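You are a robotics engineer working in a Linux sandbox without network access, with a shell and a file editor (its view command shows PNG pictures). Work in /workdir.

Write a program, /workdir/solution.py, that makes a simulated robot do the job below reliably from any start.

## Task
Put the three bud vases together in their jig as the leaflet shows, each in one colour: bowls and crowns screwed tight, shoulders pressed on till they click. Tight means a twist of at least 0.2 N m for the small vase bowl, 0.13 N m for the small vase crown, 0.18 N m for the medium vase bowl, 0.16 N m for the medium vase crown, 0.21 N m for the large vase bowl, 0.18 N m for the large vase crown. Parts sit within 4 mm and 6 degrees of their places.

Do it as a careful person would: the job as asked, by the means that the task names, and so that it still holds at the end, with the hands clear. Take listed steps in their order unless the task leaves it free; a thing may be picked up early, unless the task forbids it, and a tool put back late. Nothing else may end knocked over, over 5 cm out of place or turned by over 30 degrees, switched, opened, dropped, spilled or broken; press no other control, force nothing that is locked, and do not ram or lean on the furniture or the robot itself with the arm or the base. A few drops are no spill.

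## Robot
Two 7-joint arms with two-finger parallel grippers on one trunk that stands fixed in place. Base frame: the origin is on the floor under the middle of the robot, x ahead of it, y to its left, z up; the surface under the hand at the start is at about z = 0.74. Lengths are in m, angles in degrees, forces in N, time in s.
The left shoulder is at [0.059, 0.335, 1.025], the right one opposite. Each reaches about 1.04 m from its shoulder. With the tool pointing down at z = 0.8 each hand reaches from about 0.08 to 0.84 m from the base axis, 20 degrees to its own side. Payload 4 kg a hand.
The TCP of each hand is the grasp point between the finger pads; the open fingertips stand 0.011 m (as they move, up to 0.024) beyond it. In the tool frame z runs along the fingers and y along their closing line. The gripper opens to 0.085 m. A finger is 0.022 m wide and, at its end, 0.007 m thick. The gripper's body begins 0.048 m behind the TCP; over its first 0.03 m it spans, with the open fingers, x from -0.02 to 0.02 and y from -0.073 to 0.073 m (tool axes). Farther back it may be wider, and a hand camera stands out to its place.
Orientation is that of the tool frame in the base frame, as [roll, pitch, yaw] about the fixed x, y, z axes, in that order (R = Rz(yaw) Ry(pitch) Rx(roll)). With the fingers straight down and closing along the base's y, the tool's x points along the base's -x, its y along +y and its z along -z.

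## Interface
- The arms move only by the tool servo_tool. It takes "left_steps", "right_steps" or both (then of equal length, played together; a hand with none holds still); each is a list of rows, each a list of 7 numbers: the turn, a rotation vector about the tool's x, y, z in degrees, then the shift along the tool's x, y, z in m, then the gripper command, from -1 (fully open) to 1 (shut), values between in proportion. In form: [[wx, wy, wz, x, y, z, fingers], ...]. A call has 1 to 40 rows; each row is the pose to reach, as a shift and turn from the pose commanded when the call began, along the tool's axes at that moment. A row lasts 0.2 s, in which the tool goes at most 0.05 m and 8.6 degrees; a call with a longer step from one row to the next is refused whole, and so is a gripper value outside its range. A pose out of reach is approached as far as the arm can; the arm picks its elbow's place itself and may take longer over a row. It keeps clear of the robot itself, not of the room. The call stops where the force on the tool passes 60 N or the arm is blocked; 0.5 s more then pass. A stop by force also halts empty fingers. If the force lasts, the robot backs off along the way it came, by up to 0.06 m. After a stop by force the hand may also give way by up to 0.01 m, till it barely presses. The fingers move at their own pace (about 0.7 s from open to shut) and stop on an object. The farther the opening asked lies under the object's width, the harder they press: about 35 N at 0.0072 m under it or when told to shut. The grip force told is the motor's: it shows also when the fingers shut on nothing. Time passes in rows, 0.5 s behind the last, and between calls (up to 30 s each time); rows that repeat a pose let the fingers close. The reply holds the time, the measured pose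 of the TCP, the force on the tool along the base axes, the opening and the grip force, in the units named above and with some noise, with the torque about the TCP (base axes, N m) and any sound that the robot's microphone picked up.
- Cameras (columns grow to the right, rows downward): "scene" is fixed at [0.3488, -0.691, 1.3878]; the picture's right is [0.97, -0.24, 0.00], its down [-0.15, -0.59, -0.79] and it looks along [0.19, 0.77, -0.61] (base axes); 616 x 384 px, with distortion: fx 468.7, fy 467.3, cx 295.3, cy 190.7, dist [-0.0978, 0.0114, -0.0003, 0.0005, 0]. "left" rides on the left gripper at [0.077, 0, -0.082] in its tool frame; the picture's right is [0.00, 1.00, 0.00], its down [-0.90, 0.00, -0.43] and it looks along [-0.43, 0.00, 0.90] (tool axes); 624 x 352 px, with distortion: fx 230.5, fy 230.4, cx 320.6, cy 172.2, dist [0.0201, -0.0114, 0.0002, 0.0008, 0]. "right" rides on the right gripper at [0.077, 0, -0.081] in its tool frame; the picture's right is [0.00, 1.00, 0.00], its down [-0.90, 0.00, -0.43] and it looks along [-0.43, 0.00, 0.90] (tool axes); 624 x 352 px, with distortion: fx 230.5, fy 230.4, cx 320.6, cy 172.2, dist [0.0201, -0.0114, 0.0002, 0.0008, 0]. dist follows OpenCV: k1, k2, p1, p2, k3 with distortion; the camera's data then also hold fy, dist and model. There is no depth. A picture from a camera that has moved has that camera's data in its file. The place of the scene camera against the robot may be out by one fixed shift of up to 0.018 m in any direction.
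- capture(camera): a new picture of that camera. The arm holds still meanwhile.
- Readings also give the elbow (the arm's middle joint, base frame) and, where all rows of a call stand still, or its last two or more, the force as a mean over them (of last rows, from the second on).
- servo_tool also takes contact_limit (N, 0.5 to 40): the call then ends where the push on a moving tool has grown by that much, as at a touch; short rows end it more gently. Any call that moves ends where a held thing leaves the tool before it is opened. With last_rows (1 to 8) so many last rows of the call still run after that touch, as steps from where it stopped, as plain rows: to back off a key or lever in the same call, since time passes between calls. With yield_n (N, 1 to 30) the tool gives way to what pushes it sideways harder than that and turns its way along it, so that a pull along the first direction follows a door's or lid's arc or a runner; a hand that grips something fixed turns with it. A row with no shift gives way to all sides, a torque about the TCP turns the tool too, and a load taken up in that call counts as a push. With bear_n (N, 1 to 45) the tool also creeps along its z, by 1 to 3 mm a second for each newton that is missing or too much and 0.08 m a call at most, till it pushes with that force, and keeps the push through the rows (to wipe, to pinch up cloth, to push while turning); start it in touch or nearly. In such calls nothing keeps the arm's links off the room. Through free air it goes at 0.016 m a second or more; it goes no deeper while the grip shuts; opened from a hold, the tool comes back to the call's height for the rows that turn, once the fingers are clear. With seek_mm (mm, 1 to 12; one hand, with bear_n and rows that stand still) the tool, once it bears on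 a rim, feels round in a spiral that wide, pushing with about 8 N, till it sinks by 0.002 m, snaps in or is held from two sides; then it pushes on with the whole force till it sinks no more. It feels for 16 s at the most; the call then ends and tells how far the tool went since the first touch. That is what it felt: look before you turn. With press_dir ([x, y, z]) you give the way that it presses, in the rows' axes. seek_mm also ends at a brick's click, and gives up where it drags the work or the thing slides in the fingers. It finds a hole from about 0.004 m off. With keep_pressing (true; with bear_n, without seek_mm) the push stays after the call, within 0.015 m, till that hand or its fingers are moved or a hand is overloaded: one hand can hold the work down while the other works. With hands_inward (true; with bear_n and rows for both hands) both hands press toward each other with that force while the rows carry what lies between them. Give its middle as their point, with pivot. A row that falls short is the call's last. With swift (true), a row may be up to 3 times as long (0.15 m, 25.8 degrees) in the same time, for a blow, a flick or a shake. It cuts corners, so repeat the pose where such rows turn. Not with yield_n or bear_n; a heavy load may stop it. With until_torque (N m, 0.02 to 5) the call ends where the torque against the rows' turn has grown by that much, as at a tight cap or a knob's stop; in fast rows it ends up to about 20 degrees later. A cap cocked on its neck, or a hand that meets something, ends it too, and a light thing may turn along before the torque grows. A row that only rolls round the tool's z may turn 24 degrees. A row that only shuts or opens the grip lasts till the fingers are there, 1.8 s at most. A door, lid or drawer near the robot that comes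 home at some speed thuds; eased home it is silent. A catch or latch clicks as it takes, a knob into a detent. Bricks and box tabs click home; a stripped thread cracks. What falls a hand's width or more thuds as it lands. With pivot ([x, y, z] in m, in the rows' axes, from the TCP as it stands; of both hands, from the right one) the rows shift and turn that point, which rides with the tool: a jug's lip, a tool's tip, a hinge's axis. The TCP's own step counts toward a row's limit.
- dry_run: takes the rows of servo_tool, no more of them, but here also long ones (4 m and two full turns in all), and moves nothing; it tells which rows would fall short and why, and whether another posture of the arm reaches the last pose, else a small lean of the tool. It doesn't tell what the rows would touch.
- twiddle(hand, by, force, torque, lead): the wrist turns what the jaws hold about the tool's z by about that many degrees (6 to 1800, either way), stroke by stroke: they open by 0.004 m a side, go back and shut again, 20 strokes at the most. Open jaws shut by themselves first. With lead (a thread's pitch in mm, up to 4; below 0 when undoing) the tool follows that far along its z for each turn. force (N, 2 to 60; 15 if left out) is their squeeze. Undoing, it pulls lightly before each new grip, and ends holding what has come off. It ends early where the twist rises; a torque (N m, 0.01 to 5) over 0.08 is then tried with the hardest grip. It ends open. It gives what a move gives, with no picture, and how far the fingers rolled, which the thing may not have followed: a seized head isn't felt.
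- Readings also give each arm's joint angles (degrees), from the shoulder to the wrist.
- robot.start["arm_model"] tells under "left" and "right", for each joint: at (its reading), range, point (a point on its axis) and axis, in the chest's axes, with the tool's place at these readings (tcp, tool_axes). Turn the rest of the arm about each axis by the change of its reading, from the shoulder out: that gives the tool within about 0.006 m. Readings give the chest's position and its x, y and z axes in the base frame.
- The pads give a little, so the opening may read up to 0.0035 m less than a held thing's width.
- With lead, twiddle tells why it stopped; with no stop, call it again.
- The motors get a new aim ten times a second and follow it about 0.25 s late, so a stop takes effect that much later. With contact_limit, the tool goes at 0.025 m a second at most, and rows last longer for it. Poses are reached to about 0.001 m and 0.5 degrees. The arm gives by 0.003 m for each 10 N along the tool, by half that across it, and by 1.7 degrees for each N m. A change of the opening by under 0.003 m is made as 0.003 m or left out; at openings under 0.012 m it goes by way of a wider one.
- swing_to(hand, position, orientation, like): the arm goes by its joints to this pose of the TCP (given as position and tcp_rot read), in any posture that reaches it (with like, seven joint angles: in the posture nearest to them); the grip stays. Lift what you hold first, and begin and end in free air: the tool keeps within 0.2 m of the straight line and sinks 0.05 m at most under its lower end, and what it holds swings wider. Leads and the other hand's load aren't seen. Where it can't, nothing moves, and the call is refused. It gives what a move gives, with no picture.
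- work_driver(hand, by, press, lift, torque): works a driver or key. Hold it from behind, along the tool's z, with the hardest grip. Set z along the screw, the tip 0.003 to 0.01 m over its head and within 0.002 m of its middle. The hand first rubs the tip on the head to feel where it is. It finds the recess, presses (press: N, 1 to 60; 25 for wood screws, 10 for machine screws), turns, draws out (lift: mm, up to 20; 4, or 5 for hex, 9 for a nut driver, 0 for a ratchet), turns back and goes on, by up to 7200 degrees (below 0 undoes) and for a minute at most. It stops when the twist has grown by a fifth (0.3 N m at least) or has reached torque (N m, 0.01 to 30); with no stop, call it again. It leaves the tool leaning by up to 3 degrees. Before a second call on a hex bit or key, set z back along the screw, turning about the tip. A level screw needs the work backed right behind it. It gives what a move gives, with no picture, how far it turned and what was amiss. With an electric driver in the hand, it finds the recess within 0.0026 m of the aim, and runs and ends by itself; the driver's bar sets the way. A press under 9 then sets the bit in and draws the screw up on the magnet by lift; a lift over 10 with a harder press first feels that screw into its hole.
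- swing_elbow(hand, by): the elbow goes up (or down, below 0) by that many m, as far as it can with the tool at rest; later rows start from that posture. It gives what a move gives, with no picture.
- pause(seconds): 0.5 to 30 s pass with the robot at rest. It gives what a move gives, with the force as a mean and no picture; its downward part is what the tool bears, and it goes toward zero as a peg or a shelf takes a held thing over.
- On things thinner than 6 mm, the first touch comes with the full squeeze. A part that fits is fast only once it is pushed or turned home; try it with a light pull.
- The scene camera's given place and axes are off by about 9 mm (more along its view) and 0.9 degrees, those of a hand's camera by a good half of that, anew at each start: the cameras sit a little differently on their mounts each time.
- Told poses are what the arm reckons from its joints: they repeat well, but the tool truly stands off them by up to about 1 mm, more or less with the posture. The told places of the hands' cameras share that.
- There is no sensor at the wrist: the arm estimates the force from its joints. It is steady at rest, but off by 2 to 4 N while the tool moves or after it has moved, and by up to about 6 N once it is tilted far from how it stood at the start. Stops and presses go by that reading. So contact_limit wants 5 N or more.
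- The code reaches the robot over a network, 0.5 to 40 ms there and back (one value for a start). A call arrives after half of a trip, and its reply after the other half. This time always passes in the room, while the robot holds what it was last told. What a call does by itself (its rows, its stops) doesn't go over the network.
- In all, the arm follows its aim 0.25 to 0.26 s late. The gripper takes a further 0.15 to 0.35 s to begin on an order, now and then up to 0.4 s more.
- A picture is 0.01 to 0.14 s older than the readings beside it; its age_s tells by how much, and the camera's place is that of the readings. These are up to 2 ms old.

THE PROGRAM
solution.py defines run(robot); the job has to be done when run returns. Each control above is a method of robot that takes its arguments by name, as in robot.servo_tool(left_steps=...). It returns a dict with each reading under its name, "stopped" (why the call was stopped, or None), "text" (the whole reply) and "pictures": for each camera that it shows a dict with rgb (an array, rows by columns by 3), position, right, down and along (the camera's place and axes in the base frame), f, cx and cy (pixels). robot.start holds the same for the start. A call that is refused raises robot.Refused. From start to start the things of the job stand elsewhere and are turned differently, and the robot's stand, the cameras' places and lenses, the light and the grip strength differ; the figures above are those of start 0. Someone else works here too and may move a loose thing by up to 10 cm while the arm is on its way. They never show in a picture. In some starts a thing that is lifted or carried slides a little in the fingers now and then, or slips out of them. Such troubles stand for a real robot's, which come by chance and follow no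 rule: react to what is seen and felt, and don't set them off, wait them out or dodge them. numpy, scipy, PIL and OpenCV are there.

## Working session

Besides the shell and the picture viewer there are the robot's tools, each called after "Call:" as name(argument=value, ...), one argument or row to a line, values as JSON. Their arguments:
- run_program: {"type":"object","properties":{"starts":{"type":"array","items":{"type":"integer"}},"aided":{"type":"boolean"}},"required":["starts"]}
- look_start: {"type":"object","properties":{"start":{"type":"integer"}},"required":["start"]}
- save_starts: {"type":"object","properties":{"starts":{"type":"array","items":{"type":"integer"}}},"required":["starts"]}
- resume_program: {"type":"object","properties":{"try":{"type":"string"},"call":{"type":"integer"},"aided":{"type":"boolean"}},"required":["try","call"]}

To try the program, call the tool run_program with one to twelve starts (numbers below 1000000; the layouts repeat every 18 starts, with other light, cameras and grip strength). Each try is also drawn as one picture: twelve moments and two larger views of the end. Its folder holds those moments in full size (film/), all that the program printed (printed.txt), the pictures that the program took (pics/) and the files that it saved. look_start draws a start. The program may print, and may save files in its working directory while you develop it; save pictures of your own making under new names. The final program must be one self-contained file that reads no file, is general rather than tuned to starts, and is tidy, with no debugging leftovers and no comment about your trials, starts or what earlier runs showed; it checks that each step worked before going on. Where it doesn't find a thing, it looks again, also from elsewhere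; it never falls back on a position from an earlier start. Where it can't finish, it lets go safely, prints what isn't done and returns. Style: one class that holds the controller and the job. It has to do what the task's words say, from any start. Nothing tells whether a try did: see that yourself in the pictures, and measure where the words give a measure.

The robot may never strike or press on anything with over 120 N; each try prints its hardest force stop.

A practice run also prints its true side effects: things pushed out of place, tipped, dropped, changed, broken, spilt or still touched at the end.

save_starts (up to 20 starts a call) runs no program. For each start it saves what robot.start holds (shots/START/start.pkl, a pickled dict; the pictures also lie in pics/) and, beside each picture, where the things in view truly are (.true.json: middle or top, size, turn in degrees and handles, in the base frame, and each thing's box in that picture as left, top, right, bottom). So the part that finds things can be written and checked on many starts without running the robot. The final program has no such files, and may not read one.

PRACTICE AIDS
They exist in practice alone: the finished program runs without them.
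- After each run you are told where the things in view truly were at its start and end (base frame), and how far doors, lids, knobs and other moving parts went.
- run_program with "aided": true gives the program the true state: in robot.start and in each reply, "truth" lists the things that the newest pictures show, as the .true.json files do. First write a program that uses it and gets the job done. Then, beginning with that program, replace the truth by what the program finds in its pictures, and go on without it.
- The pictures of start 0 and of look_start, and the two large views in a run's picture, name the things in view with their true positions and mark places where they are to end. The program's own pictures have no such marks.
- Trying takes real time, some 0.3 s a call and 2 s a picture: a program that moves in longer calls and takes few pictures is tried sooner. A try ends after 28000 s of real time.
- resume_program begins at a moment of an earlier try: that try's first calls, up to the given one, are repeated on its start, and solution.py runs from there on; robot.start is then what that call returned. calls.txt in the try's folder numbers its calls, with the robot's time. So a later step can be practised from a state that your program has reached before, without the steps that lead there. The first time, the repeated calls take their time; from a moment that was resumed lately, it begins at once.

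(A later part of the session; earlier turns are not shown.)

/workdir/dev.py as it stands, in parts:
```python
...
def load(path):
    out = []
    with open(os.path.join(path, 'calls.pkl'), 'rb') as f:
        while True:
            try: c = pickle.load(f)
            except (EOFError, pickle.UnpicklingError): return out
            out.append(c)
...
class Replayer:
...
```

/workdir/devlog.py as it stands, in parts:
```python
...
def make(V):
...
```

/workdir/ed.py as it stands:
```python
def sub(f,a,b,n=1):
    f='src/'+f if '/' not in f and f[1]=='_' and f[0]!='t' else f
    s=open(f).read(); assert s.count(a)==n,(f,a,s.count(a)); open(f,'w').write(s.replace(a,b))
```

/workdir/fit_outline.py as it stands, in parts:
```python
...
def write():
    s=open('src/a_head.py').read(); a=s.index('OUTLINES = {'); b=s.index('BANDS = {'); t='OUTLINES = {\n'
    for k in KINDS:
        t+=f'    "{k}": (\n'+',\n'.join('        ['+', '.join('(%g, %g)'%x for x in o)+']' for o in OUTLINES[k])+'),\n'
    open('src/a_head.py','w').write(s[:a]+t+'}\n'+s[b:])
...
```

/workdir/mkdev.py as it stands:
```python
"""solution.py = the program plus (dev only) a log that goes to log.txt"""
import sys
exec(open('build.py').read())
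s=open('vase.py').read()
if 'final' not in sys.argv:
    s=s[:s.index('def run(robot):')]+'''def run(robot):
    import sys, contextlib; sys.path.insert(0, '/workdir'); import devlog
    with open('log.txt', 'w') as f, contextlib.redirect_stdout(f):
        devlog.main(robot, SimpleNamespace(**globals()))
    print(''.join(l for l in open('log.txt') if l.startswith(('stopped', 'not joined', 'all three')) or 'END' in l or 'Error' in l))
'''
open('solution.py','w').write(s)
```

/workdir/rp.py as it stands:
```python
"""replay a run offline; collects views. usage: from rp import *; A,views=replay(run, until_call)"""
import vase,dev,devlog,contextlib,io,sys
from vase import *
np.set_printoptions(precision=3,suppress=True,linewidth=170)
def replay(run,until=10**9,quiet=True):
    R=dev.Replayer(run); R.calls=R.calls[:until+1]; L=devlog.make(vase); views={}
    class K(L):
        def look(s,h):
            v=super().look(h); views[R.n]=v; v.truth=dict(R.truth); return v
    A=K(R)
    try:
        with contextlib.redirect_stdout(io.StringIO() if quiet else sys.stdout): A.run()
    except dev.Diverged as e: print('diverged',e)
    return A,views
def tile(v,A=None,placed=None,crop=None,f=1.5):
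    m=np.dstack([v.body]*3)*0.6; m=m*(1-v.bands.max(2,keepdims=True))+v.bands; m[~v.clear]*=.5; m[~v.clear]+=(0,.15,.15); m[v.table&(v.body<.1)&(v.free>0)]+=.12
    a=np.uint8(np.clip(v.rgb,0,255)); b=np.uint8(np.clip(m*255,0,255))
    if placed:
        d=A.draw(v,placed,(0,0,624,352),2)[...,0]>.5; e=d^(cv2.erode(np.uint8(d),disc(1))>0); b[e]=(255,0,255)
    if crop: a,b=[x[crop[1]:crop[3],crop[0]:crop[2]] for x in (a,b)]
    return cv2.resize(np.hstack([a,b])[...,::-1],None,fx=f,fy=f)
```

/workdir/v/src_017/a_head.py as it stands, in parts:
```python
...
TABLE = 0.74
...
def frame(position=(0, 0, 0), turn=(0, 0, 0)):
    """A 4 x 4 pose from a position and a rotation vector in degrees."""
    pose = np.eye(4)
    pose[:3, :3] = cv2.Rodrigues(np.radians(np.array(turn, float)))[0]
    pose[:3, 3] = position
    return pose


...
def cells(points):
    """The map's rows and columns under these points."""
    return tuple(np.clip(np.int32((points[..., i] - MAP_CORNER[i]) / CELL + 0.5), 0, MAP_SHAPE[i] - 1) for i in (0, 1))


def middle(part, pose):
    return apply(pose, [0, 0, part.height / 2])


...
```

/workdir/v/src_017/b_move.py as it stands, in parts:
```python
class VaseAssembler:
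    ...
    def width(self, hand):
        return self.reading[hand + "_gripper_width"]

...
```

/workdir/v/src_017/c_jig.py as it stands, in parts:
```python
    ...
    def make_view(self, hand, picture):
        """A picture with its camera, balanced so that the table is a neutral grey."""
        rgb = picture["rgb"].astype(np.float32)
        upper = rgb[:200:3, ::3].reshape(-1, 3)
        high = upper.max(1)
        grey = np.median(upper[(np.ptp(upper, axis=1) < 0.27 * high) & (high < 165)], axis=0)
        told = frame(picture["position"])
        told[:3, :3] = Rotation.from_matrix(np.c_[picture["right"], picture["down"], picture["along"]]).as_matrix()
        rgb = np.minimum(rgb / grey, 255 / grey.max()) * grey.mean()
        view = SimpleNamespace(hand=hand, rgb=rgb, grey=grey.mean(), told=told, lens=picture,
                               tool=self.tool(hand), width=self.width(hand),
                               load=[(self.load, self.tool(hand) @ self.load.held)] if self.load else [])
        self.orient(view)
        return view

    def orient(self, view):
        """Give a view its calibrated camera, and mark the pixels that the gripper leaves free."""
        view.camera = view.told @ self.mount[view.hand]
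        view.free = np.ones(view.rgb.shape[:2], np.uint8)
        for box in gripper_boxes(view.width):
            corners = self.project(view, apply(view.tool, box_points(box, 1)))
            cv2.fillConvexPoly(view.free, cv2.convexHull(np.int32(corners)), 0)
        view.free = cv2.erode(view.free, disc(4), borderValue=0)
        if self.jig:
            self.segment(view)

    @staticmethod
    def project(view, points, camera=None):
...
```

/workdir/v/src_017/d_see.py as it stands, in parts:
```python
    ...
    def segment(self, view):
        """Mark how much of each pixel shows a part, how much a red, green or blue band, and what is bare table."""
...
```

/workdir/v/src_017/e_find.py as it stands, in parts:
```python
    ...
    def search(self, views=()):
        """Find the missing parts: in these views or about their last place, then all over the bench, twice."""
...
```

View /workdir/runs/017_start5/film.png

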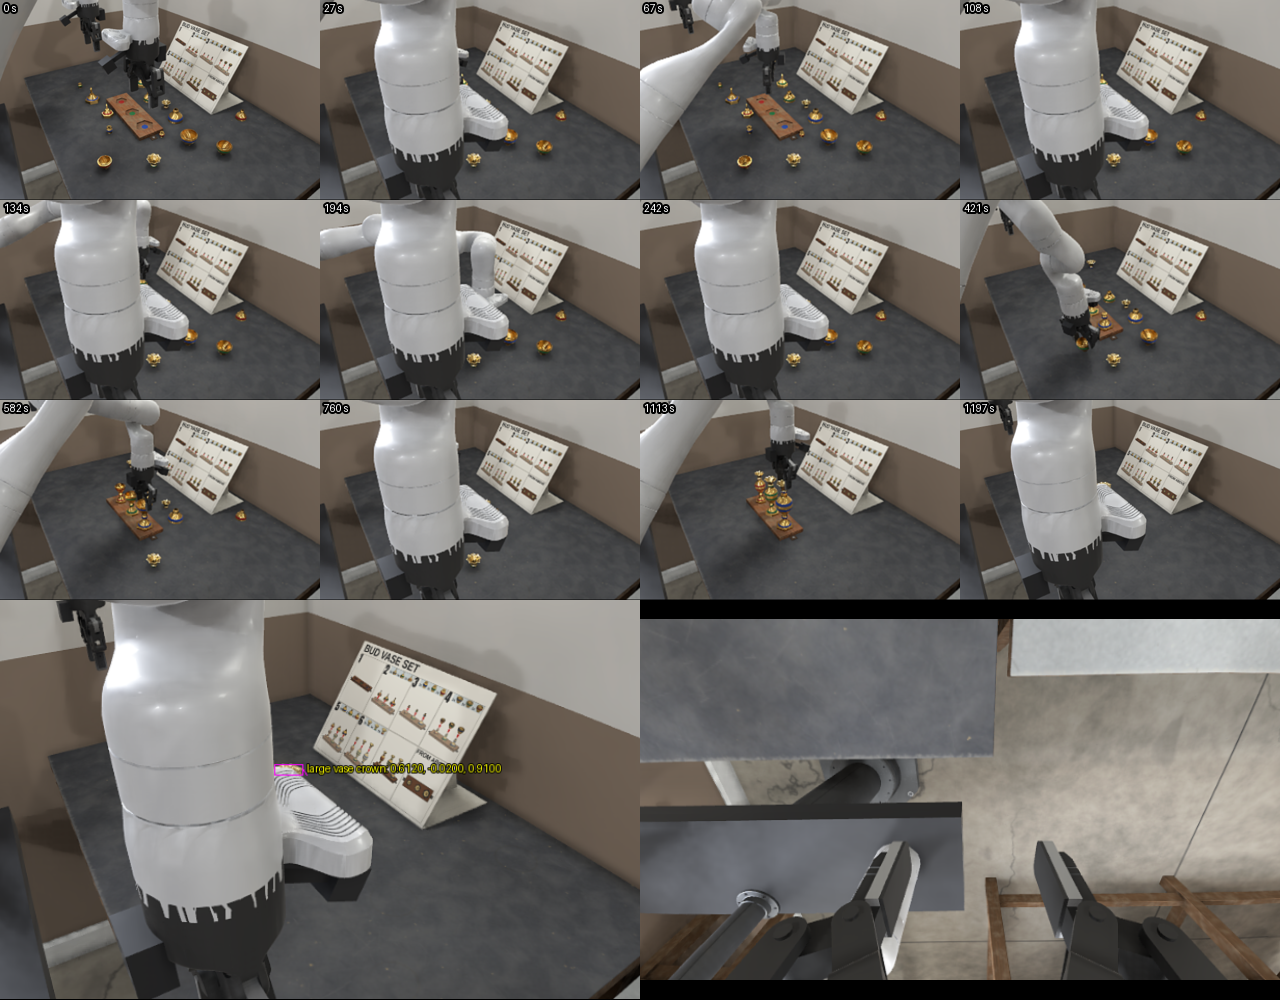

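```bash
cd /workdir && cut -c1-210 runs/017_start5/log.txt | grep -v "confirm 0\.[89]" | grep -v "^joined\|twiddle\|bear_n': 5" | cut -c1-170; grep -h -B3 -A1 seek_mm runs/01[4-6]*/log.txt | grep -v "confirm" | cut -c1-200 | grep -v "^--" | tail -60; python3 - <<'E'
import json
for k in range(18): 
    d=json.load(open(f'/workdir/shots/{k}/pics/000_scene.json')); print(k,[round(x,2) for x in d['position']],end='; ')
E
```

```text
   8.7 #3    square_up right [-4.0, 22.0, -26.0, 83.0, 10.0, 77.0, 16.0] [14.0, 20.0, 1.0, 84.0, 0.0, 76.0, 26.0] []
  14.1 #5    square_up right [-11.0, -2.0, 20.0, 109.0, 1.0, 72.0, 30.0] [-32.0, -1.0, -1.0, 109.0, 0.0, 72.0, 31.0] []
  84.0 #50 recognise 22 views 13s missing [] moved []
  84.0 #50    jig [0.6114, 0.0792] [0.6104, 0.0791] wall 0.672 tilted []
  84.0 #50 PICK small foot left [0.526, 0.132, 0.8] yaw -24 pitch 0->0 w 0.005 to seat
 123.8 #69    servo {'contact_limit': 6} gap 0.0 F [-2.2, -0.2, 6.4] []
 128.1 #72 PICK medium foot left [0.768, 0.275, 0.805] yaw -5 pitch 0->0 w 0.006 to seat
 152.5 #90    servo {'contact_limit': 6} gap 0.1 F [0.2, 0.3, 1.8] ['stopped in row 9  touch']
 155.3 #92 PICK large foot left [0.514, 0.269, 0.81] yaw -8 pitch 0->0 w 0.008 to seat
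 177.5 #107    servo {'contact_limit': 6} gap -0.1 F [-0.2, 0.8, 2.3] ['stopped in row 9  touch']
 180.3 #109 PICK small stem left [0.642, -0.091, 0.77] yaw -76 pitch 0->0 w 0.02 to seat
 200.8 #124    measure 0.76 [0.6, -0.0] err[-0.9, -0.8, -0.6] tilt 0 dyaw -0.0 | held err[0.2, -1.1, 0.3] tilt 0
 209.0 #129    servo {'contact_limit': 6} gap 0.2 F [-1.2, -0.8, 0.9] ['stopped in row 19  touch']
 211.8 #131 PICK medium stem left [0.504, 0.414, 0.769] yaw 10 pitch 0->0 w 0.02 to seat
 231.9 #146    measure 0.83 [0.0, -0.3] err[-0.6, -1.1, -0.6] tilt 0 dyaw 1.0 | held err[-0.0, -0.5, 0.7] tilt 0
 237.5 #148    servo {'contact_limit': 6} gap 0.4 F [-0.5, -0.5, 2.5] ['stopped in row 20  touch']
 240.3 #150 PICK large stem left [0.489, 0.03, 0.771] yaw -35 pitch 0->0 w 0.021 to seat
 257.1 #165    measure 0.79 [-0.1, -0.5] err[-0.7, -1.2, -0.2] tilt 0 dyaw -0.0 | held err[-0.5, -1.0, -0.4] tilt 0
 263.3 #167    servo {'contact_limit': 6} gap -0.1 F [0.0, 1.0, 1.8] ['stopped in row 22  touch']
 266.1 #169 PICK small bowl left [0.408, -0.122, 0.78] yaw -53 pitch 0->0 w 0.044 to seat
 285.4 #184    measure 0.79 [-0.2, 0.5] err[-0.8, -1.2, 0.3] tilt 0 | held err[-0.4, -0.9, 0.1] tilt 0
 291.4 #189    servo {'contact_limit': 6} gap 0.1 F [0.3, -0.8, 1.7] ['stopped in row 8  touch']
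 397.8 #194 PICK medium bowl right [0.766, -0.272, 0.783] yaw 5 pitch 10->10 w 0.052 to [0.49, -0.1]
 426.0 #209 PICK medium bowl left [0.49, -0.101, 0.783] yaw -45 pitch 0->0 w 0.052 to seat
 451.1 #225    measure 0.82 [-0.3, -0.6] err[-0.9, -0.3, -0.0] tilt 0 | held err[0.3, -1.0, 0.2] tilt 0
 456.9 #230    servo {'contact_limit': 6} gap 0.0 F [1.0, 0.1, 1.3] ['stopped in row 7  touch']
 553.0 #235 PICK large bowl right [0.7, -0.17, 0.786] yaw 14 pitch 0->0 w 0.06 to seat
 578.6 #251    measure 0.75 [-0.2, -0.3] err[-1.7, -1.2, -0.3] tilt 0 | held err[-1.1, -0.6, 0.2] tilt 0
 581.7 #253    servo {'contact_limit': 6} gap -0.2 F [0.3, 1.0, 1.1] ['stopped in row 7  touch']
 684.2 #258 PICK small shoulder right [0.961, -0.171, 0.763] yaw 20 pitch 60->60 w 0.042 to [0.48, 0.06]
 689.9 #260    confirm LOST -0.086075306
setback: the small vase shoulder is not where it was
 696.4 #266 recognise 3 views 0s missing [] moved []
 696.4 #266    found small shoulder [0.971, -0.167, 0.74] tilt 0 err[-0.8, -0.8, 0.4] tilt 0
 696.4 #266 PICK small shoulder right [0.962, -0.169, 0.764] yaw 10 pitch 55->55 w 0.042 to [0.48, -0.09]
 720.5 #279    servo {'contact_limit': 6}  F [0.9, 1.5, 1.7] ['stopped in row 12  touch']
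 722.0 #280 PICK small shoulder left [0.488, -0.101, 0.764] yaw -46 pitch 0->0 w 0.043 to seat
 731.1 #282    square_up right [32.0, -5.0, 60.0, 110.0, 4.0, 72.0, 26.0] [-16.0, -2.0, 15.0, 109.0, 0.0, 72.0, 31.0] []
 753.1 #297    measure 0.90 [0.2, 0.1] err[-0.3, -0.6, 0.1] tilt 0 | held err[-0.6, -1.4, 0.0] tilt 0
 756.3 #299    servo {'contact_limit': 6} gap -0.1 F [-0.5, 0.1, 2.4] ['stopped in row 7  touch']
 758.4 #300    servo {'bear_n': 26} gap -1.4 F [-7.3, 2.1, 26.3] ['heard: snap']
 762.5 #303 PICK medium shoulder left [0.73, 0.144, 0.763] yaw -26 pitch 0->0 w 0.051 to seat
 778.7 #315    measure 0.91 [-0.5, -0.5] err[-1.1, -1.3, -0.0] tilt 0 | held err[-0.7, -1.0, -0.7] tilt 1
 784.6 #320    servo {'contact_limit': 6} gap -0.2 F [0.1, 0.5, 2.0] ['stopped in row 7  touch']
 786.7 #321    servo {'bear_n': 26} gap -1.4 F [-4.9, 3.1, 25.8] ['heard: snap']
 791.0 #324 PICK large shoulder right [0.743, -0.033, 0.764] yaw 24 pitch 15->15 w 0.058 to [0.64, -0.18]
 816.1 #336    servo {'contact_limit': 6}  F [1.1, -0.5, 2.9] ['stopped in row 13  touch']
 817.6 #337 PICK large shoulder right [0.643, -0.181, 0.763] yaw -5 pitch 0->0 w 0.058 to seat
 836.3 #351    measure 0.89 [-1.2, 0.2] err[-1.7, -0.6, 0.4] tilt 0 | held err[-2.0, -0.5, -0.0] tilt 0
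 842.2 #356    servo {'contact_limit': 6} gap -0.2 F [0.5, 0.4, 2.4] ['stopped in row 7  touch']
 844.3 #357    servo {'bear_n': 26} gap -1.5 F [-5.3, -1.9, 24.7] ['heard: snap']
 848.8 #360 PICK small crown left [0.754, 0.057, 0.779] yaw -32 pitch 20->20 w 0.037 to [0.48, 0.06]
 856.5 #362    square_up right [-4.0, -2.0, 27.0, 110.0, 1.0, 72.0, 30.0] [-23.0, -2.0, 8.0, 109.0, 0.0, 72.0, 31.0] []
 878.1 #372    servo {'contact_limit': 6}  F [0.9, 0.5, 0.8] ['stopped in row 13  touch']
 879.6 #373 PICK small crown left [0.488, 0.059, 0.779] yaw -73 pitch 0->0 w 0.037 to seat
 898.3 #388    measure 0.82 [1.1, 0.2] err[-0.5, -0.5, -0.0] tilt 0 | held err[-0.5, -1.0, -0.9] tilt 1
 904.3 #393    servo {'contact_limit': 6} gap 0.0 F [-1.0, 0.1, 1.6] ['stopped in row 8  touch']
 967.6 #397 PICK medium crown left [0.543, -0.194, 0.782] yaw -48 pitch 0->0 w 0.043 to seat
 988.4 #412    measure 0.88 [0.4, -0.7] err[-0.2, -0.5, 0.5] tilt 0 | held err[0.2, -1.0, -0.6] tilt 1
 994.5 #417    servo {'contact_limit': 6} gap 0.1 F [0.1, 0.8, 1.2] ['stopped in row 9  touch']
1059.6 #421 PICK large crown left [0.814, 0.482, 0.783] yaw 11 pitch 20->20 w 0.05 to [0.45, 0.14]
1084.6 #434    servo {'contact_limit': 6}  F [0.4, 1.0, 2.2] ['stopped in row 12  touch']
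1086.1 #435 PICK large crown right [0.451, 0.138, 0.784] yaw 50 pitch 0->0 w 0.05 to seat
1112.1 #451    measure 0.79 [0.1, -0.5] err[-1.4, -1.4, -0.6] tilt 0 | held err[-2.1, -0.6, -0.2] tilt 0
1117.7 #456    servo {'contact_limit': 6} gap -0.4 F [0.1, 1.1, 1.0] ['stopped in row 6  touch']
all three vases are put together
 146.0 #85    grip 0.87 shift [-0.2, 0.6, -0.0] turn [0.0, 0.0, -5.4] err[0.0, 0.8, 2.8] tilt 0 dyaw -3.2
 147.6 #87    grip 0.81 shift [-1.7, 0.4, 0.0] turn [0.0, -0.0, -4.8] err[-0.9, -0.2, 2.3] tilt 0 dyaw -3.1
 153.1 #92    servo {'contact_limit': 6} gap 6.2 F [-0.3, -0.4, 2.0] ["stopped in row 5 (left hand): the force on the tool changed by as much as was asked; the commanded pose now lies on the row's lin
 170.6 #93    servo {'bear_n': 10, 'seek_mm': 3} gap 1.5 F [-2.8, -3.5, 9.0] ['the left tool went since the first touch: [0.0003, 0.0004, -0.0007]']
 174.5 #96    measure 0.84 [-0.8, 0.4] err[-1.7, 0.5, -0.6] tilt 0 dyaw -2.0
 166.7 #94    grip 0.78 shift [-0.9, -0.2, 0.0] turn [-0.0, -0.0, -0.2] err[-2.0, 1.0, -0.8] tilt 0 dyaw 0.6
 168.3 #96    grip 0.76 shift [-2.3, 0.0, 0.0] turn [-0.0, -0.0, -0.7] err[-1.4, 0.3, -0.8] tilt 0 dyaw 0.1
 174.0 #101    servo {'contact_limit': 6} gap 2.8 F [-0.2, -0.1, -1.1] ["stopped in row 7 (left hand): the force on the tool changed by as much as was asked; the commanded pose now lies on the row's l
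 191.3 #102    servo {'bear_n': 10, 'seek_mm': 3} gap -1.6 F [-4.6, 4.8, 7.8] ['the left tool went since the first touch: [0.0006, -0.0003, -0.0011]']
 195.1 #104    joint 0.76
 262.3 #145    grip 0.72 shift [-0.9, 0.2, -0.0] turn [0.0, 0.0, 2.9] err[-0.7, 0.5, -0.3] tilt 0 dyaw 2.0
 263.9 #147    grip 0.65 shift [-3.0, 0.6, 0.0] turn [0.0, -0.0, -1.0] err[-0.3, 0.3, -0.2] tilt 0 dyaw 2.0
 268.3 #150    servo {'contact_limit': 6} gap 4.0 F [-2.3, -0.3, -1.5] ["stopped in row 7 (right hand): the force on the tool changed by as much as was asked; the commanded pose now lies on the row's 
 285.4 #151    servo {'bear_n': 10, 'seek_mm': 3} gap -0.9 F [1.4, 2.5, 5.4] ['the right tool went since the first touch: [-0.0009, -0.0002, -0.0048]']
 289.5 #153    joint 0.65
 232.4 #131    grip 0.86 shift [-0.3, -0.3, -0.0] turn [0.0, -0.0, 3.9] err[-1.2, -0.4, -0.6] tilt 0 dyaw 4.9
 233.9 #133    grip 0.78 shift [-1.2, -0.0, -0.0] turn [-0.0, -0.0, 5.8] err[-1.5, -0.5, -0.2] tilt 0 dyaw 4.2
 239.5 #138    servo {'contact_limit': 6} gap 4.6 F [-0.2, 0.3, 0.0] ["stopped in row 6 (left hand): the force on the tool changed by as much as was asked; the commanded pose now lies on the row's lin
 256.6 #139    servo {'bear_n': 10, 'seek_mm': 3} gap -0.5 F [3.0, 1.8, 6.0] ['the left tool went since the first touch: [-0.0002, -0.0004, -0.0049]']
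 260.3 #142    measure 0.83 [-0.8, -0.8] err[-1.6, -0.2, -0.6] tilt 0 dyaw -0.9
 182.9 #106    grip 0.86 shift [2.0, 0.4, -0.0] turn [-0.0, 0.0, 0.9] err[-1.4, 0.3, 5.3] tilt 0 dyaw 1.0
 184.9 #108    grip 0.75 shift [0.4, 0.2, 0.0] turn [0.0, -0.0, 4.9] err[-1.4, 0.2, 5.4] tilt 0 dyaw 1.0
 188.0 #110    servo {'contact_limit': 6} gap 5.5 F [0.3, 0.3, 0.9] ['stopped in row 6  touch']
 205.1 #111    servo {'bear_n': 10, 'seek_mm': 3} gap 4.6 F [-3.3, 4.4, 7.3] ['the left tool went since the first touch: [0.0009, -0.0003, -0.0008]']
setback: the large vase foot does not go into its place
 690.4 #321    grip 0.94 shift [0.2, -0.6, -0.0] turn [0.0, 0.0, 0.0] err[1.2, -1.5, 1.0] tilt 4
 690.4 #321    measure 0.72 [0.2, -0.0] err[-1.1, -0.4, -0.3] tilt 0
 693.8 #324    servo {'contact_limit': 6} gap 7.7 F [-1.3, -0.4, 2.5] ['stopped in row 4  touch']
 710.9 #325    servo {'bear_n': 10, 'seek_mm': 3} gap 4.1 F [-3.0, -2.6, 6.5] ['the right tool went since the first touch: [0.0002, -0.0001, -0.0036]']
setback: the large vase bowl does not go into its place
1100.6 #484    grip 0.93 shift [-0.9, -0.3, -0.0] turn [-0.0, -0.0, 0.0] err[-0.7, -1.4, -2.1] tilt 6
1100.6 #484    measure 0.85 [1.4, 0.4] err[0.1, -0.7, 0.4] tilt 0
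1104.5 #487    servo {'contact_limit': 6} gap 4.5 F [-2.4, -1.2, 1.1] ['stopped in row 6  touch']
1121.6 #488    servo {'bear_n': 10, 'seek_mm': 3} gap 0.1 F [-2.2, -1.2, 8.5] ['the right tool went since the first touch: [0.0018, -0.0017, -0.0043]']
1124.9 #489    servo {'bear_n': 5} gap 0.9 F [-5.3, -1.7, 6.2] []
 172.9 #99    grip 0.90 shift [0.3, -0.3, 0.0] turn [-0.0, 0.0, -0.3] err[-1.0, 0.8, -0.7] tilt 0 dyaw 0.0
 174.9 #101    grip 0.75 shift [-2.6, -0.1, -0.0] turn [0.0, 0.0, -0.6] err[-1.1, 0.7, 0.1] tilt 0 dyaw -0.1
 180.7 #106    servo {'contact_limit': 6} gap 3.2 F [-1.3, -1.0, 0.3] ['stopped in row 7  touch']
 198.0 #107    servo {'bear_n': 10, 'seek_mm': 3} gap -1.2 F [-5.5, 2.7, 8.8] ['the left tool went since the first touch: [0.0003, 0.0001, -0.0013]']
joined the medium vase foot
 248.2 #124    grip 0.91 shift [0.1, -0.4, -0.0] turn [0.0, -0.0, -0.0] err[-1.6, -0.3, -0.5] tilt 0 dyaw 0.7
 250.4 #126    grip 0.76 shift [-1.4, 0.1, -0.0] turn [0.0, -0.0, 3.0] err[-1.4, -0.4, 0.1] tilt 0 dyaw 4.2
 256.1 #131    servo {'contact_limit': 6} gap 4.0 F [0.4, -2.3, 1.3] ['stopped in row 6  touch']
 273.2 #132    servo {'bear_n': 10, 'seek_mm': 3} gap -0.9 F [-0.3, -1.1, 5.4] ['the left tool went since the first touch: [-0.0002, -0.0007, -0.0048]']
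joined the medium vase foot
 738.6 #315    grip 0.95 shift [-1.5, -0.7, -0.0] turn [-0.0, 0.0, -0.0] err[1.4, -1.3, 0.4] tilt 0
 738.6 #315    measure 0.74 [-0.1, 0.0] err[-0.9, 0.5, -0.3] tilt 0
 741.5 #317    servo {'contact_limit': 6} gap 4.3 F [-0.8, 0.3, -0.2] ['stopped in row 5  touch']
 758.6 #318    servo {'bear_n': 10, 'seek_mm': 3} gap 2.0 F [3.5, -1.4, 6.0] ['the right tool went since the first touch: [-0.0012, -0.0003, -0.002]']
 761.9 #319    servo {'bear_n': 5} gap 1.3 F [3.7, -1.3, 3.6] []
0 [0.35, -0.69, 1.39]; 1 [0.23, -0.91, 1.82]; 2 [0.34, -0.72, 1.43]; 3 [0.13, -0.91, 1.71]; 4 [0.23, -0.74, 1.47]; 5 [0.25, -0.66, 1.37]; 6 [0.39, -0.74, 1.48]; 7 [0.35, 0.08, 1.83]; 8 [0.28, -0.98, 1.78]; 9 [0.35, -0.15, 1.82]; 10 [0.09, -1.16, 1.31]; 11 [-0.03, -0.92, 1.63]; 12 [0.24, -0.03, 1.79]; 13 [-0.14, -0.84, 1.65]; 14 [0.35, -0.75, 1.68]; 15 [0.38, 0.23, 1.81]; 16 [0.06, -0.81, 2.3]; 17 [0.13, -0.72, 1.49]; 
```

```bash
cd /workdir && cat > st.py <<'E'
"""join statistics: relative error (held - vase) for each part"""
import re,sys,numpy as np,collections
R=collections.defaultdict(list)
for run in sys.argv[1:]:
    name=None; held=None
    for l in open(run+'/log.txt'):
        m=re.search(r'PICK (\w+) (\w+)',l)
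        if m: name=m.group(2)+' '+m.group(1)[0]
        m=re.search(r'grip .* err(\[.*?\]) tilt (\d+)',l)
        if m: held=m.groups()
        m=re.search(r'measure ([\d.]+) .*? err(\[.*?\])',l)
        if m and not name.startswith('foot'):
            h=re.search(r'held err(\[.*?\]) tilt (\d+)',l); h=h.groups() if h else held
            d=np.array(eval(h[0]))-eval(m.group(2))
            if int(h[1])<2: R[name].append(np.r_[d[:2],float(m.group(1))])
for k in sorted(R):
    a=np.array(R[k]); print('%-11s'%k,len(a),'mean',a.mean(0)[:2].round(1),'sd',a.std(0)[:2].round(1),'max %.1f'%np.linalg.norm(a[:,:2],axis=1).max(),'likeness min %.2f'%a[:,2].min(),'x:',a[:,0].round(1).tolist())
E
python3 st.py runs/016_start{0,1,3,13} runs/017_start{1,5}; cat > t13.py <<'E'
from rp import *
A,views=replay('runs/017_start5',266); v=views[260]; p=A.parts[9]
cv2.imwrite('v/a.png',tile(v,A,[(p,p.pose)],f=1.2))
E
python3 t13.py
```

```text
bowl l      6 mean [ 1.2 -0.7] sd [0.6 0.7] max 2.9 likeness min 0.71 x: [1.0, 0.7, 2.3, 1.3, 1.5, 0.6]
bowl m      6 mean [ 0.5 -0.2] sd [0.7 0.4] max 1.5 likeness min 0.82 x: [0.1, 0.5, -0.1, 1.5, -0.3, 1.2]
bowl s      5 mean [0.5 0.2] sd [0.8 0.3] max 2.1 likeness min 0.79 x: [0.4, 2.1, -0.1, -0.2, 0.4]
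crown l     5 mean [0.3 0.3] sd [0.7 0.5] max 1.2 likeness min 0.73 x: [0.4, 1.0, 1.0, -0.2, -0.7]
crown m     5 mean [-0.1  0.4] sd [0.6 0.7] max 1.6 likeness min 0.85 x: [-0.3, -0.2, -1.1, 0.7, 0.4]
crown s     4 mean [ 0.4 -0.4] sd [0.3 0.4] max 0.9 likeness min 0.79 x: [0.5, 0.3, 0.8, 0.0]
shoulder l  6 mean [ 0.4 -0.5] sd [0.4 0.5] max 1.5 likeness min 0.89 x: [0.5, 1.1, 0.3, 0.3, 0.5, -0.3]
shoulder m  6 mean [ 0.6 -0.3] sd [0.4 0.4] max 1.4 likeness min 0.89 x: [0.5, 0.9, 0.1, 1.3, 0.5, 0.4]
shoulder s  6 mean [ 0.4 -0.2] sd [0.5 0.6] max 1.2 likeness min 0.84 x: [0.7, 0.1, 0.9, 1.0, 0.3, -0.3]
stem l      5 mean [0.6 0. ] sd [0.3 0.6] max 1.2 likeness min 0.72 x: [0.3, 0.9, 0.6, 1.0, 0.2]
stem m      6 mean [0.2 0.3] sd [0.3 0.2] max 0.8 likeness min 0.83 x: [-0.2, 0.1, 0.4, 0.2, -0.2, 0.6]
stem s      5 mean [ 0.7 -0. ] sd [0.7 0.7] max 2.0 likeness min 0.76 x: [1.8, 0.1, 0.6, -0.2, 1.1]
diverged 267 servo_tool
```

View /workdir/v/a.png

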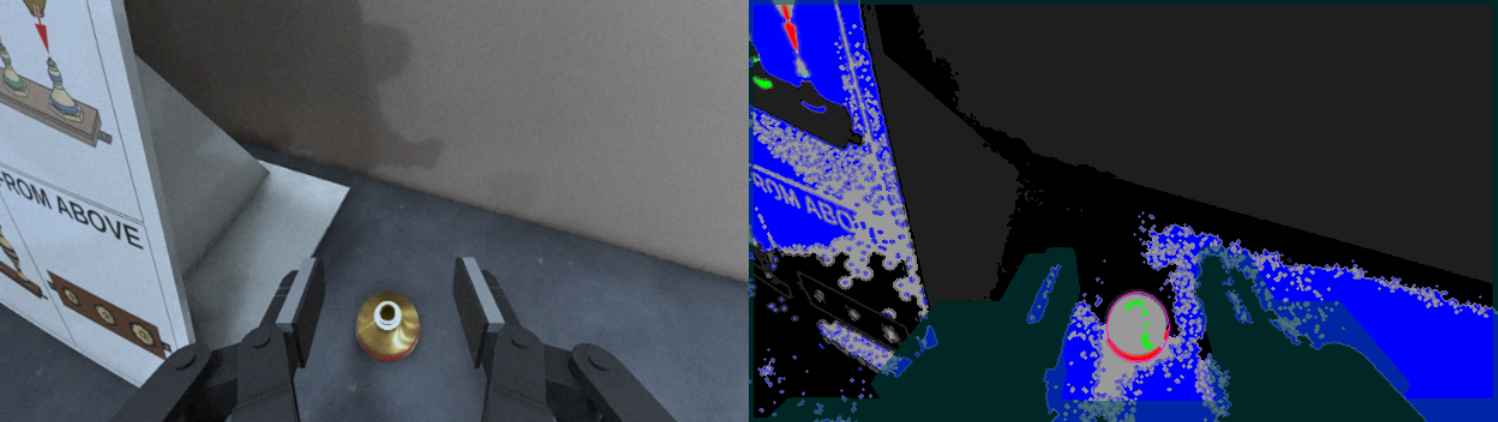

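```bash
cd /workdir && cat > t14.py <<'E'
"""replay whole runs; print likeness statistics; save confirm views of one part"""
from rp import *
import re
def stats(run):
    R=dev.Replayer(run); L=devlog.make(vase); rec=[]
    class K(L):
        def confirm(s,part,view):
            try: return super().confirm(part,view)
            finally: rec.append((R.n,part,None if part.pose is None else part.pose.copy(),view,s.last[1]))
    A=K(R); f=io.StringIO()
    try:
        with contextlib.redirect_stdout(f): A.run()
    except dev.Diverged as e: print('diverged',e)
    t=f.getvalue(); open('v/replay_%s.txt'%run[5:],'w').write(t)
    for key in ('confirm','measure'):
        x=np.array(re.findall(key+r' ([\d.]+)',t),float); print(run,key,len(x),'mean %.3f'%x.mean(),np.sort(x)[:5])
    return A,rec
if __name__=='__main__':
    ims=[]
    for run in sys.argv[2:]:
        A,rec=stats(run)
        for n,p,pose,v,l in [r for r in rec if r[1].name==sys.argv[1]][-3:]:
            c=np.int32(A.project(v,middle(p,pose))); x,y=np.clip(c-80,0,[464,192]); t=tile(v,A,[(p,pose)],(x,y,x+160,y+160),1.6); ims.append(t)
    cv2.imwrite('v/a.png',np.vstack([np.hstack(ims[i:i+3]) for i in range(0,len(ims)-2,3)]))
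E
python3 t14.py "large vase bowl" runs/017_start{1,5}
```

```text
runs/017_start1 confirm 66 mean 0.906 [0.8  0.81 0.82 0.83 0.84]
runs/017_start1 measure 13 mean 0.832 [0.73 0.74 0.78 0.81 0.82]
runs/017_start5 confirm 60 mean 0.911 [0.8  0.81 0.82 0.83 0.85]
runs/017_start5 measure 12 mean 0.828 [0.75 0.76 0.79 0.79 0.79]
```

View /workdir/v/a.png

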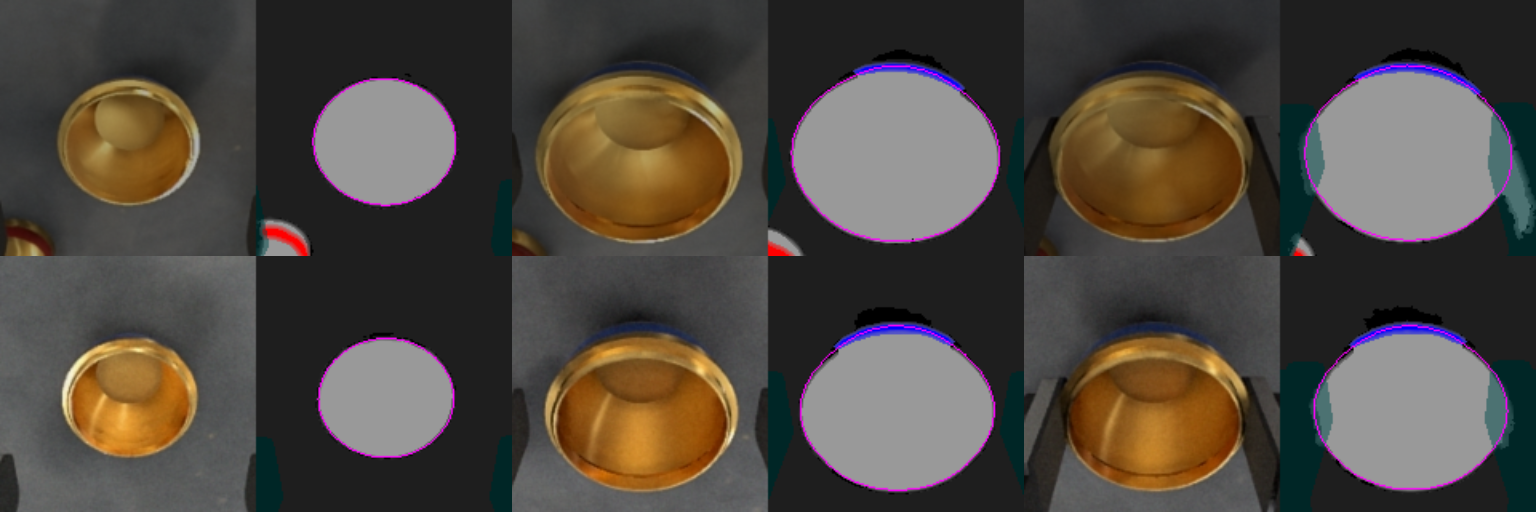

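```bash
cd /workdir && python3 - <<'E'
from ed import sub
sub('c_jig.py','''        """A picture with its camera, balanced so that the table is a neutral grey."""
        rgb = picture["rgb"].astype(np.float32)
        upper = rgb[:200:3, ::3].reshape(-1, 3)
        high = upper.max(1)
        grey = np.median(upper[(np.ptp(upper, axis=1) < 0.27 * high) & (high < 165)], axis=0)
        told = frame(picture["position"])
        told[:3, :3] = Rotation.from_matrix(np.c_[picture["right"], picture["down"], picture["along"]]).as_matrix()
        rgb = np.minimum(rgb / grey, 255 / grey.max()) * grey.mean()
        view = SimpleNamespace(hand=hand, rgb=rgb, grey=grey.mean(), told=told, lens=picture,
                               tool=self.tool(hand), width=self.width(hand),
''','''        """A picture with its camera, and with the state of the hand that took it."""
        told = frame(picture["position"])
        told[:3, :3] = Rotation.from_matrix(np.c_[picture["right"], picture["down"], picture["along"]]).as_matrix()
        view = SimpleNamespace(hand=hand, told=told, lens=picture, tool=self.tool(hand), width=self.width(hand),
''')
sub('c_jig.py','''np.ones(view.rgb.shape[:2], np.uint8)''','''np.ones(view.lens["rgb"].shape[:2], np.uint8)''')
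sub('c_jig.py','''        if self.jig:
            self.segment(view)
''','''        self.balance(view)
        if self.jig:
            self.segment(view)

    def balance(self, view):
        """Balance a view's colours so that the table is a neutral grey."""
        lens, (rows, columns) = view.lens, np.indices(view.free.shape)[:, :270:3, ::3]
        rays = np.dstack([columns - lens["cx"], rows - lens["cy"], 0 * rows + lens["f"]]) @ view.camera[:3, :3].T
        spots = view.camera[:3, 3] + rays * (TABLE - view.camera[2, 3]) / np.minimum(rays[..., 2:], -1)
        colours = np.float32(lens["rgb"][rows, columns])
        high = colours.max(2)
        dull = (np.ptp(colours, axis=2) < 0.27 * high) & (high < 165) & (view.free[rows, columns] > 0)
        choices = dull & self.ground[cells(spots)], dull & (rows < 200), rows < 200
        grey = np.median(colours[next(choice for choice in choices if choice.sum() > 600)], axis=0) + 0.5
        view.rgb, view.grey = np.minimum(np.float32(lens["rgb"]) / grey, 255 / grey.max()) * grey.mean(), grey.mean()
''')
E
python3 mkdev.py; python3 lint.py; python3 t14.py "small vase shoulder" runs/017_start{1,5}; grep -h "recognise\|LOST" v/replay_017*; timeout 500 python3 t8.py runs/016_start{0,1,3,5,12,13} | cut -c1-150
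```

```text
long lines: [299, 621, 833, 902, 930, 1008, 1113, 1130, 1133, 1259]
runs/017_start1 confirm 66 mean 0.906 [0.8  0.8  0.82 0.83 0.84]
runs/017_start1 measure 13 mean 0.824 [0.72 0.73 0.76 0.8  0.82]
diverged 221 servo_tool
runs/017_start5 confirm 26 mean 0.897 [0.8  0.8  0.8  0.83 0.86]
runs/017_start5 measure 4 mean 0.795 [0.76 0.79 0.8  0.83]
  81.2 #49 recognise 22 views 17s missing [] moved []
 510.3 #227 recognise 3 views 1s missing [] moved []
 531.0 #234 recognise 3 views 1s missing [] moved []
 585.4 #266 recognise 3 views 1s missing [] moved []
 602.7 #272 recognise 3 views 1s missing [] moved []
  84.0 #50 recognise 22 views 13s missing [] moved []
runs/016_start0 {'left': 11, 'right': 11}
True True
True True
28 lumps; phantoms [(19, [0.89, 0.39, 0.75]), (21, [0.41, -0.51, 0.76]), (22, [0.5, -0.51, 0.76]), (23, [0.65, -0.51, 0.76]), (24, [0.45, -0.51, 0.76]
  93.2 #0 recognise 22 views 8s missing [] moved []
  93.2 #0    jig [0.5111, 0.0801] [0.5119, 0.0797] wall 0.676 tilted []
runs/016_start1 {'left': 11, 'right': 11}
True True
True True
32 lumps; phantoms [(11, [0.69, -0.61, 0.76]), (16, [0.56, -0.62, 0.75]), (20, [0.85, -0.37, 0.75]), (24, [0.61, -0.11, 0.92]), (26, [0.45, -0.61, 0.7
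  84.7 #0 recognise 22 views 15s missing [] moved []
  84.7 #0    jig [0.5608, -0.021] [0.5617, -0.0202] wall 0.572 tilted []
runs/016_start3 {'left': 11, 'right': 11}
True True
True True
57 lumps; phantoms [(14, [0.97, 0.6, 0.77]), (17, [0.48, 0.44, 0.75]), (19, [0.53, 0.61, 0.77]), (20, [0.87, -0.29, 0.75]), (21, [0.96, 0.31, 0.77]), 
  89.2 #0 recognise 22 views 11s missing [] moved []
  89.2 #0    jig [0.5112, 0.0306] [0.5113, 0.0305] wall 0.624 tilted []
runs/016_start5 {'left': 11, 'right': 11}
True True
True True
24 lumps; phantoms [(15, [0.54, 0.26, 0.75]), (21, [0.75, -0.51, 0.76]), (22, [0.71, -0.51, 0.76]), (23, [0.78, -0.53, 0.75])]
  84.6 #0 recognise 22 views 13s missing [] moved []
  84.6 #0    jig [0.6114, 0.0792] [0.6106, 0.0792] wall 0.672 tilted []
  BAD small vase stem 0.002395765302790112 0.0
  BAD large vase stem 0.002043472518470653 0.0
  BAD small vase bowl 0.0021082482850388333 0.0
runs/016_start12 {'left': 11, 'right': 11}
True True
True True
35 lumps; phantoms [(17, [0.81, -0.25, 0.75]), (22, [0.48, 0.69, 0.76]), (23, [0.43, 0.69, 0.76]), (24, [0.56, 0.69, 0.76]), (25, [0.23, 0.61, 0.76]),
  88.6 #0 recognise 22 views 16s missing [] moved []
  88.6 #0    jig [0.5609, 0.0804] [0.5614, 0.0806] wall 0.672 tilted []
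  BAD large vase crown 0.002207599283858672 0.0
runs/016_start13 {'left': 11, 'right': 11}
True True
True True
31 lumps; phantoms [(17, [0.73, -0.35, 0.76]), (18, [0.67, 0.26, 0.75]), (20, [0.74, 0.24, 0.75]), (23, [0.61, -0.39, 0.77]), (24, [0.7, -0.71, 0.76])
  84.9 #0 recognise 22 views 13s missing [] moved []
  84.9 #0    jig [0.5615, -0.119] [0.5614, -0.1203] wall 0.479 tilted []
```

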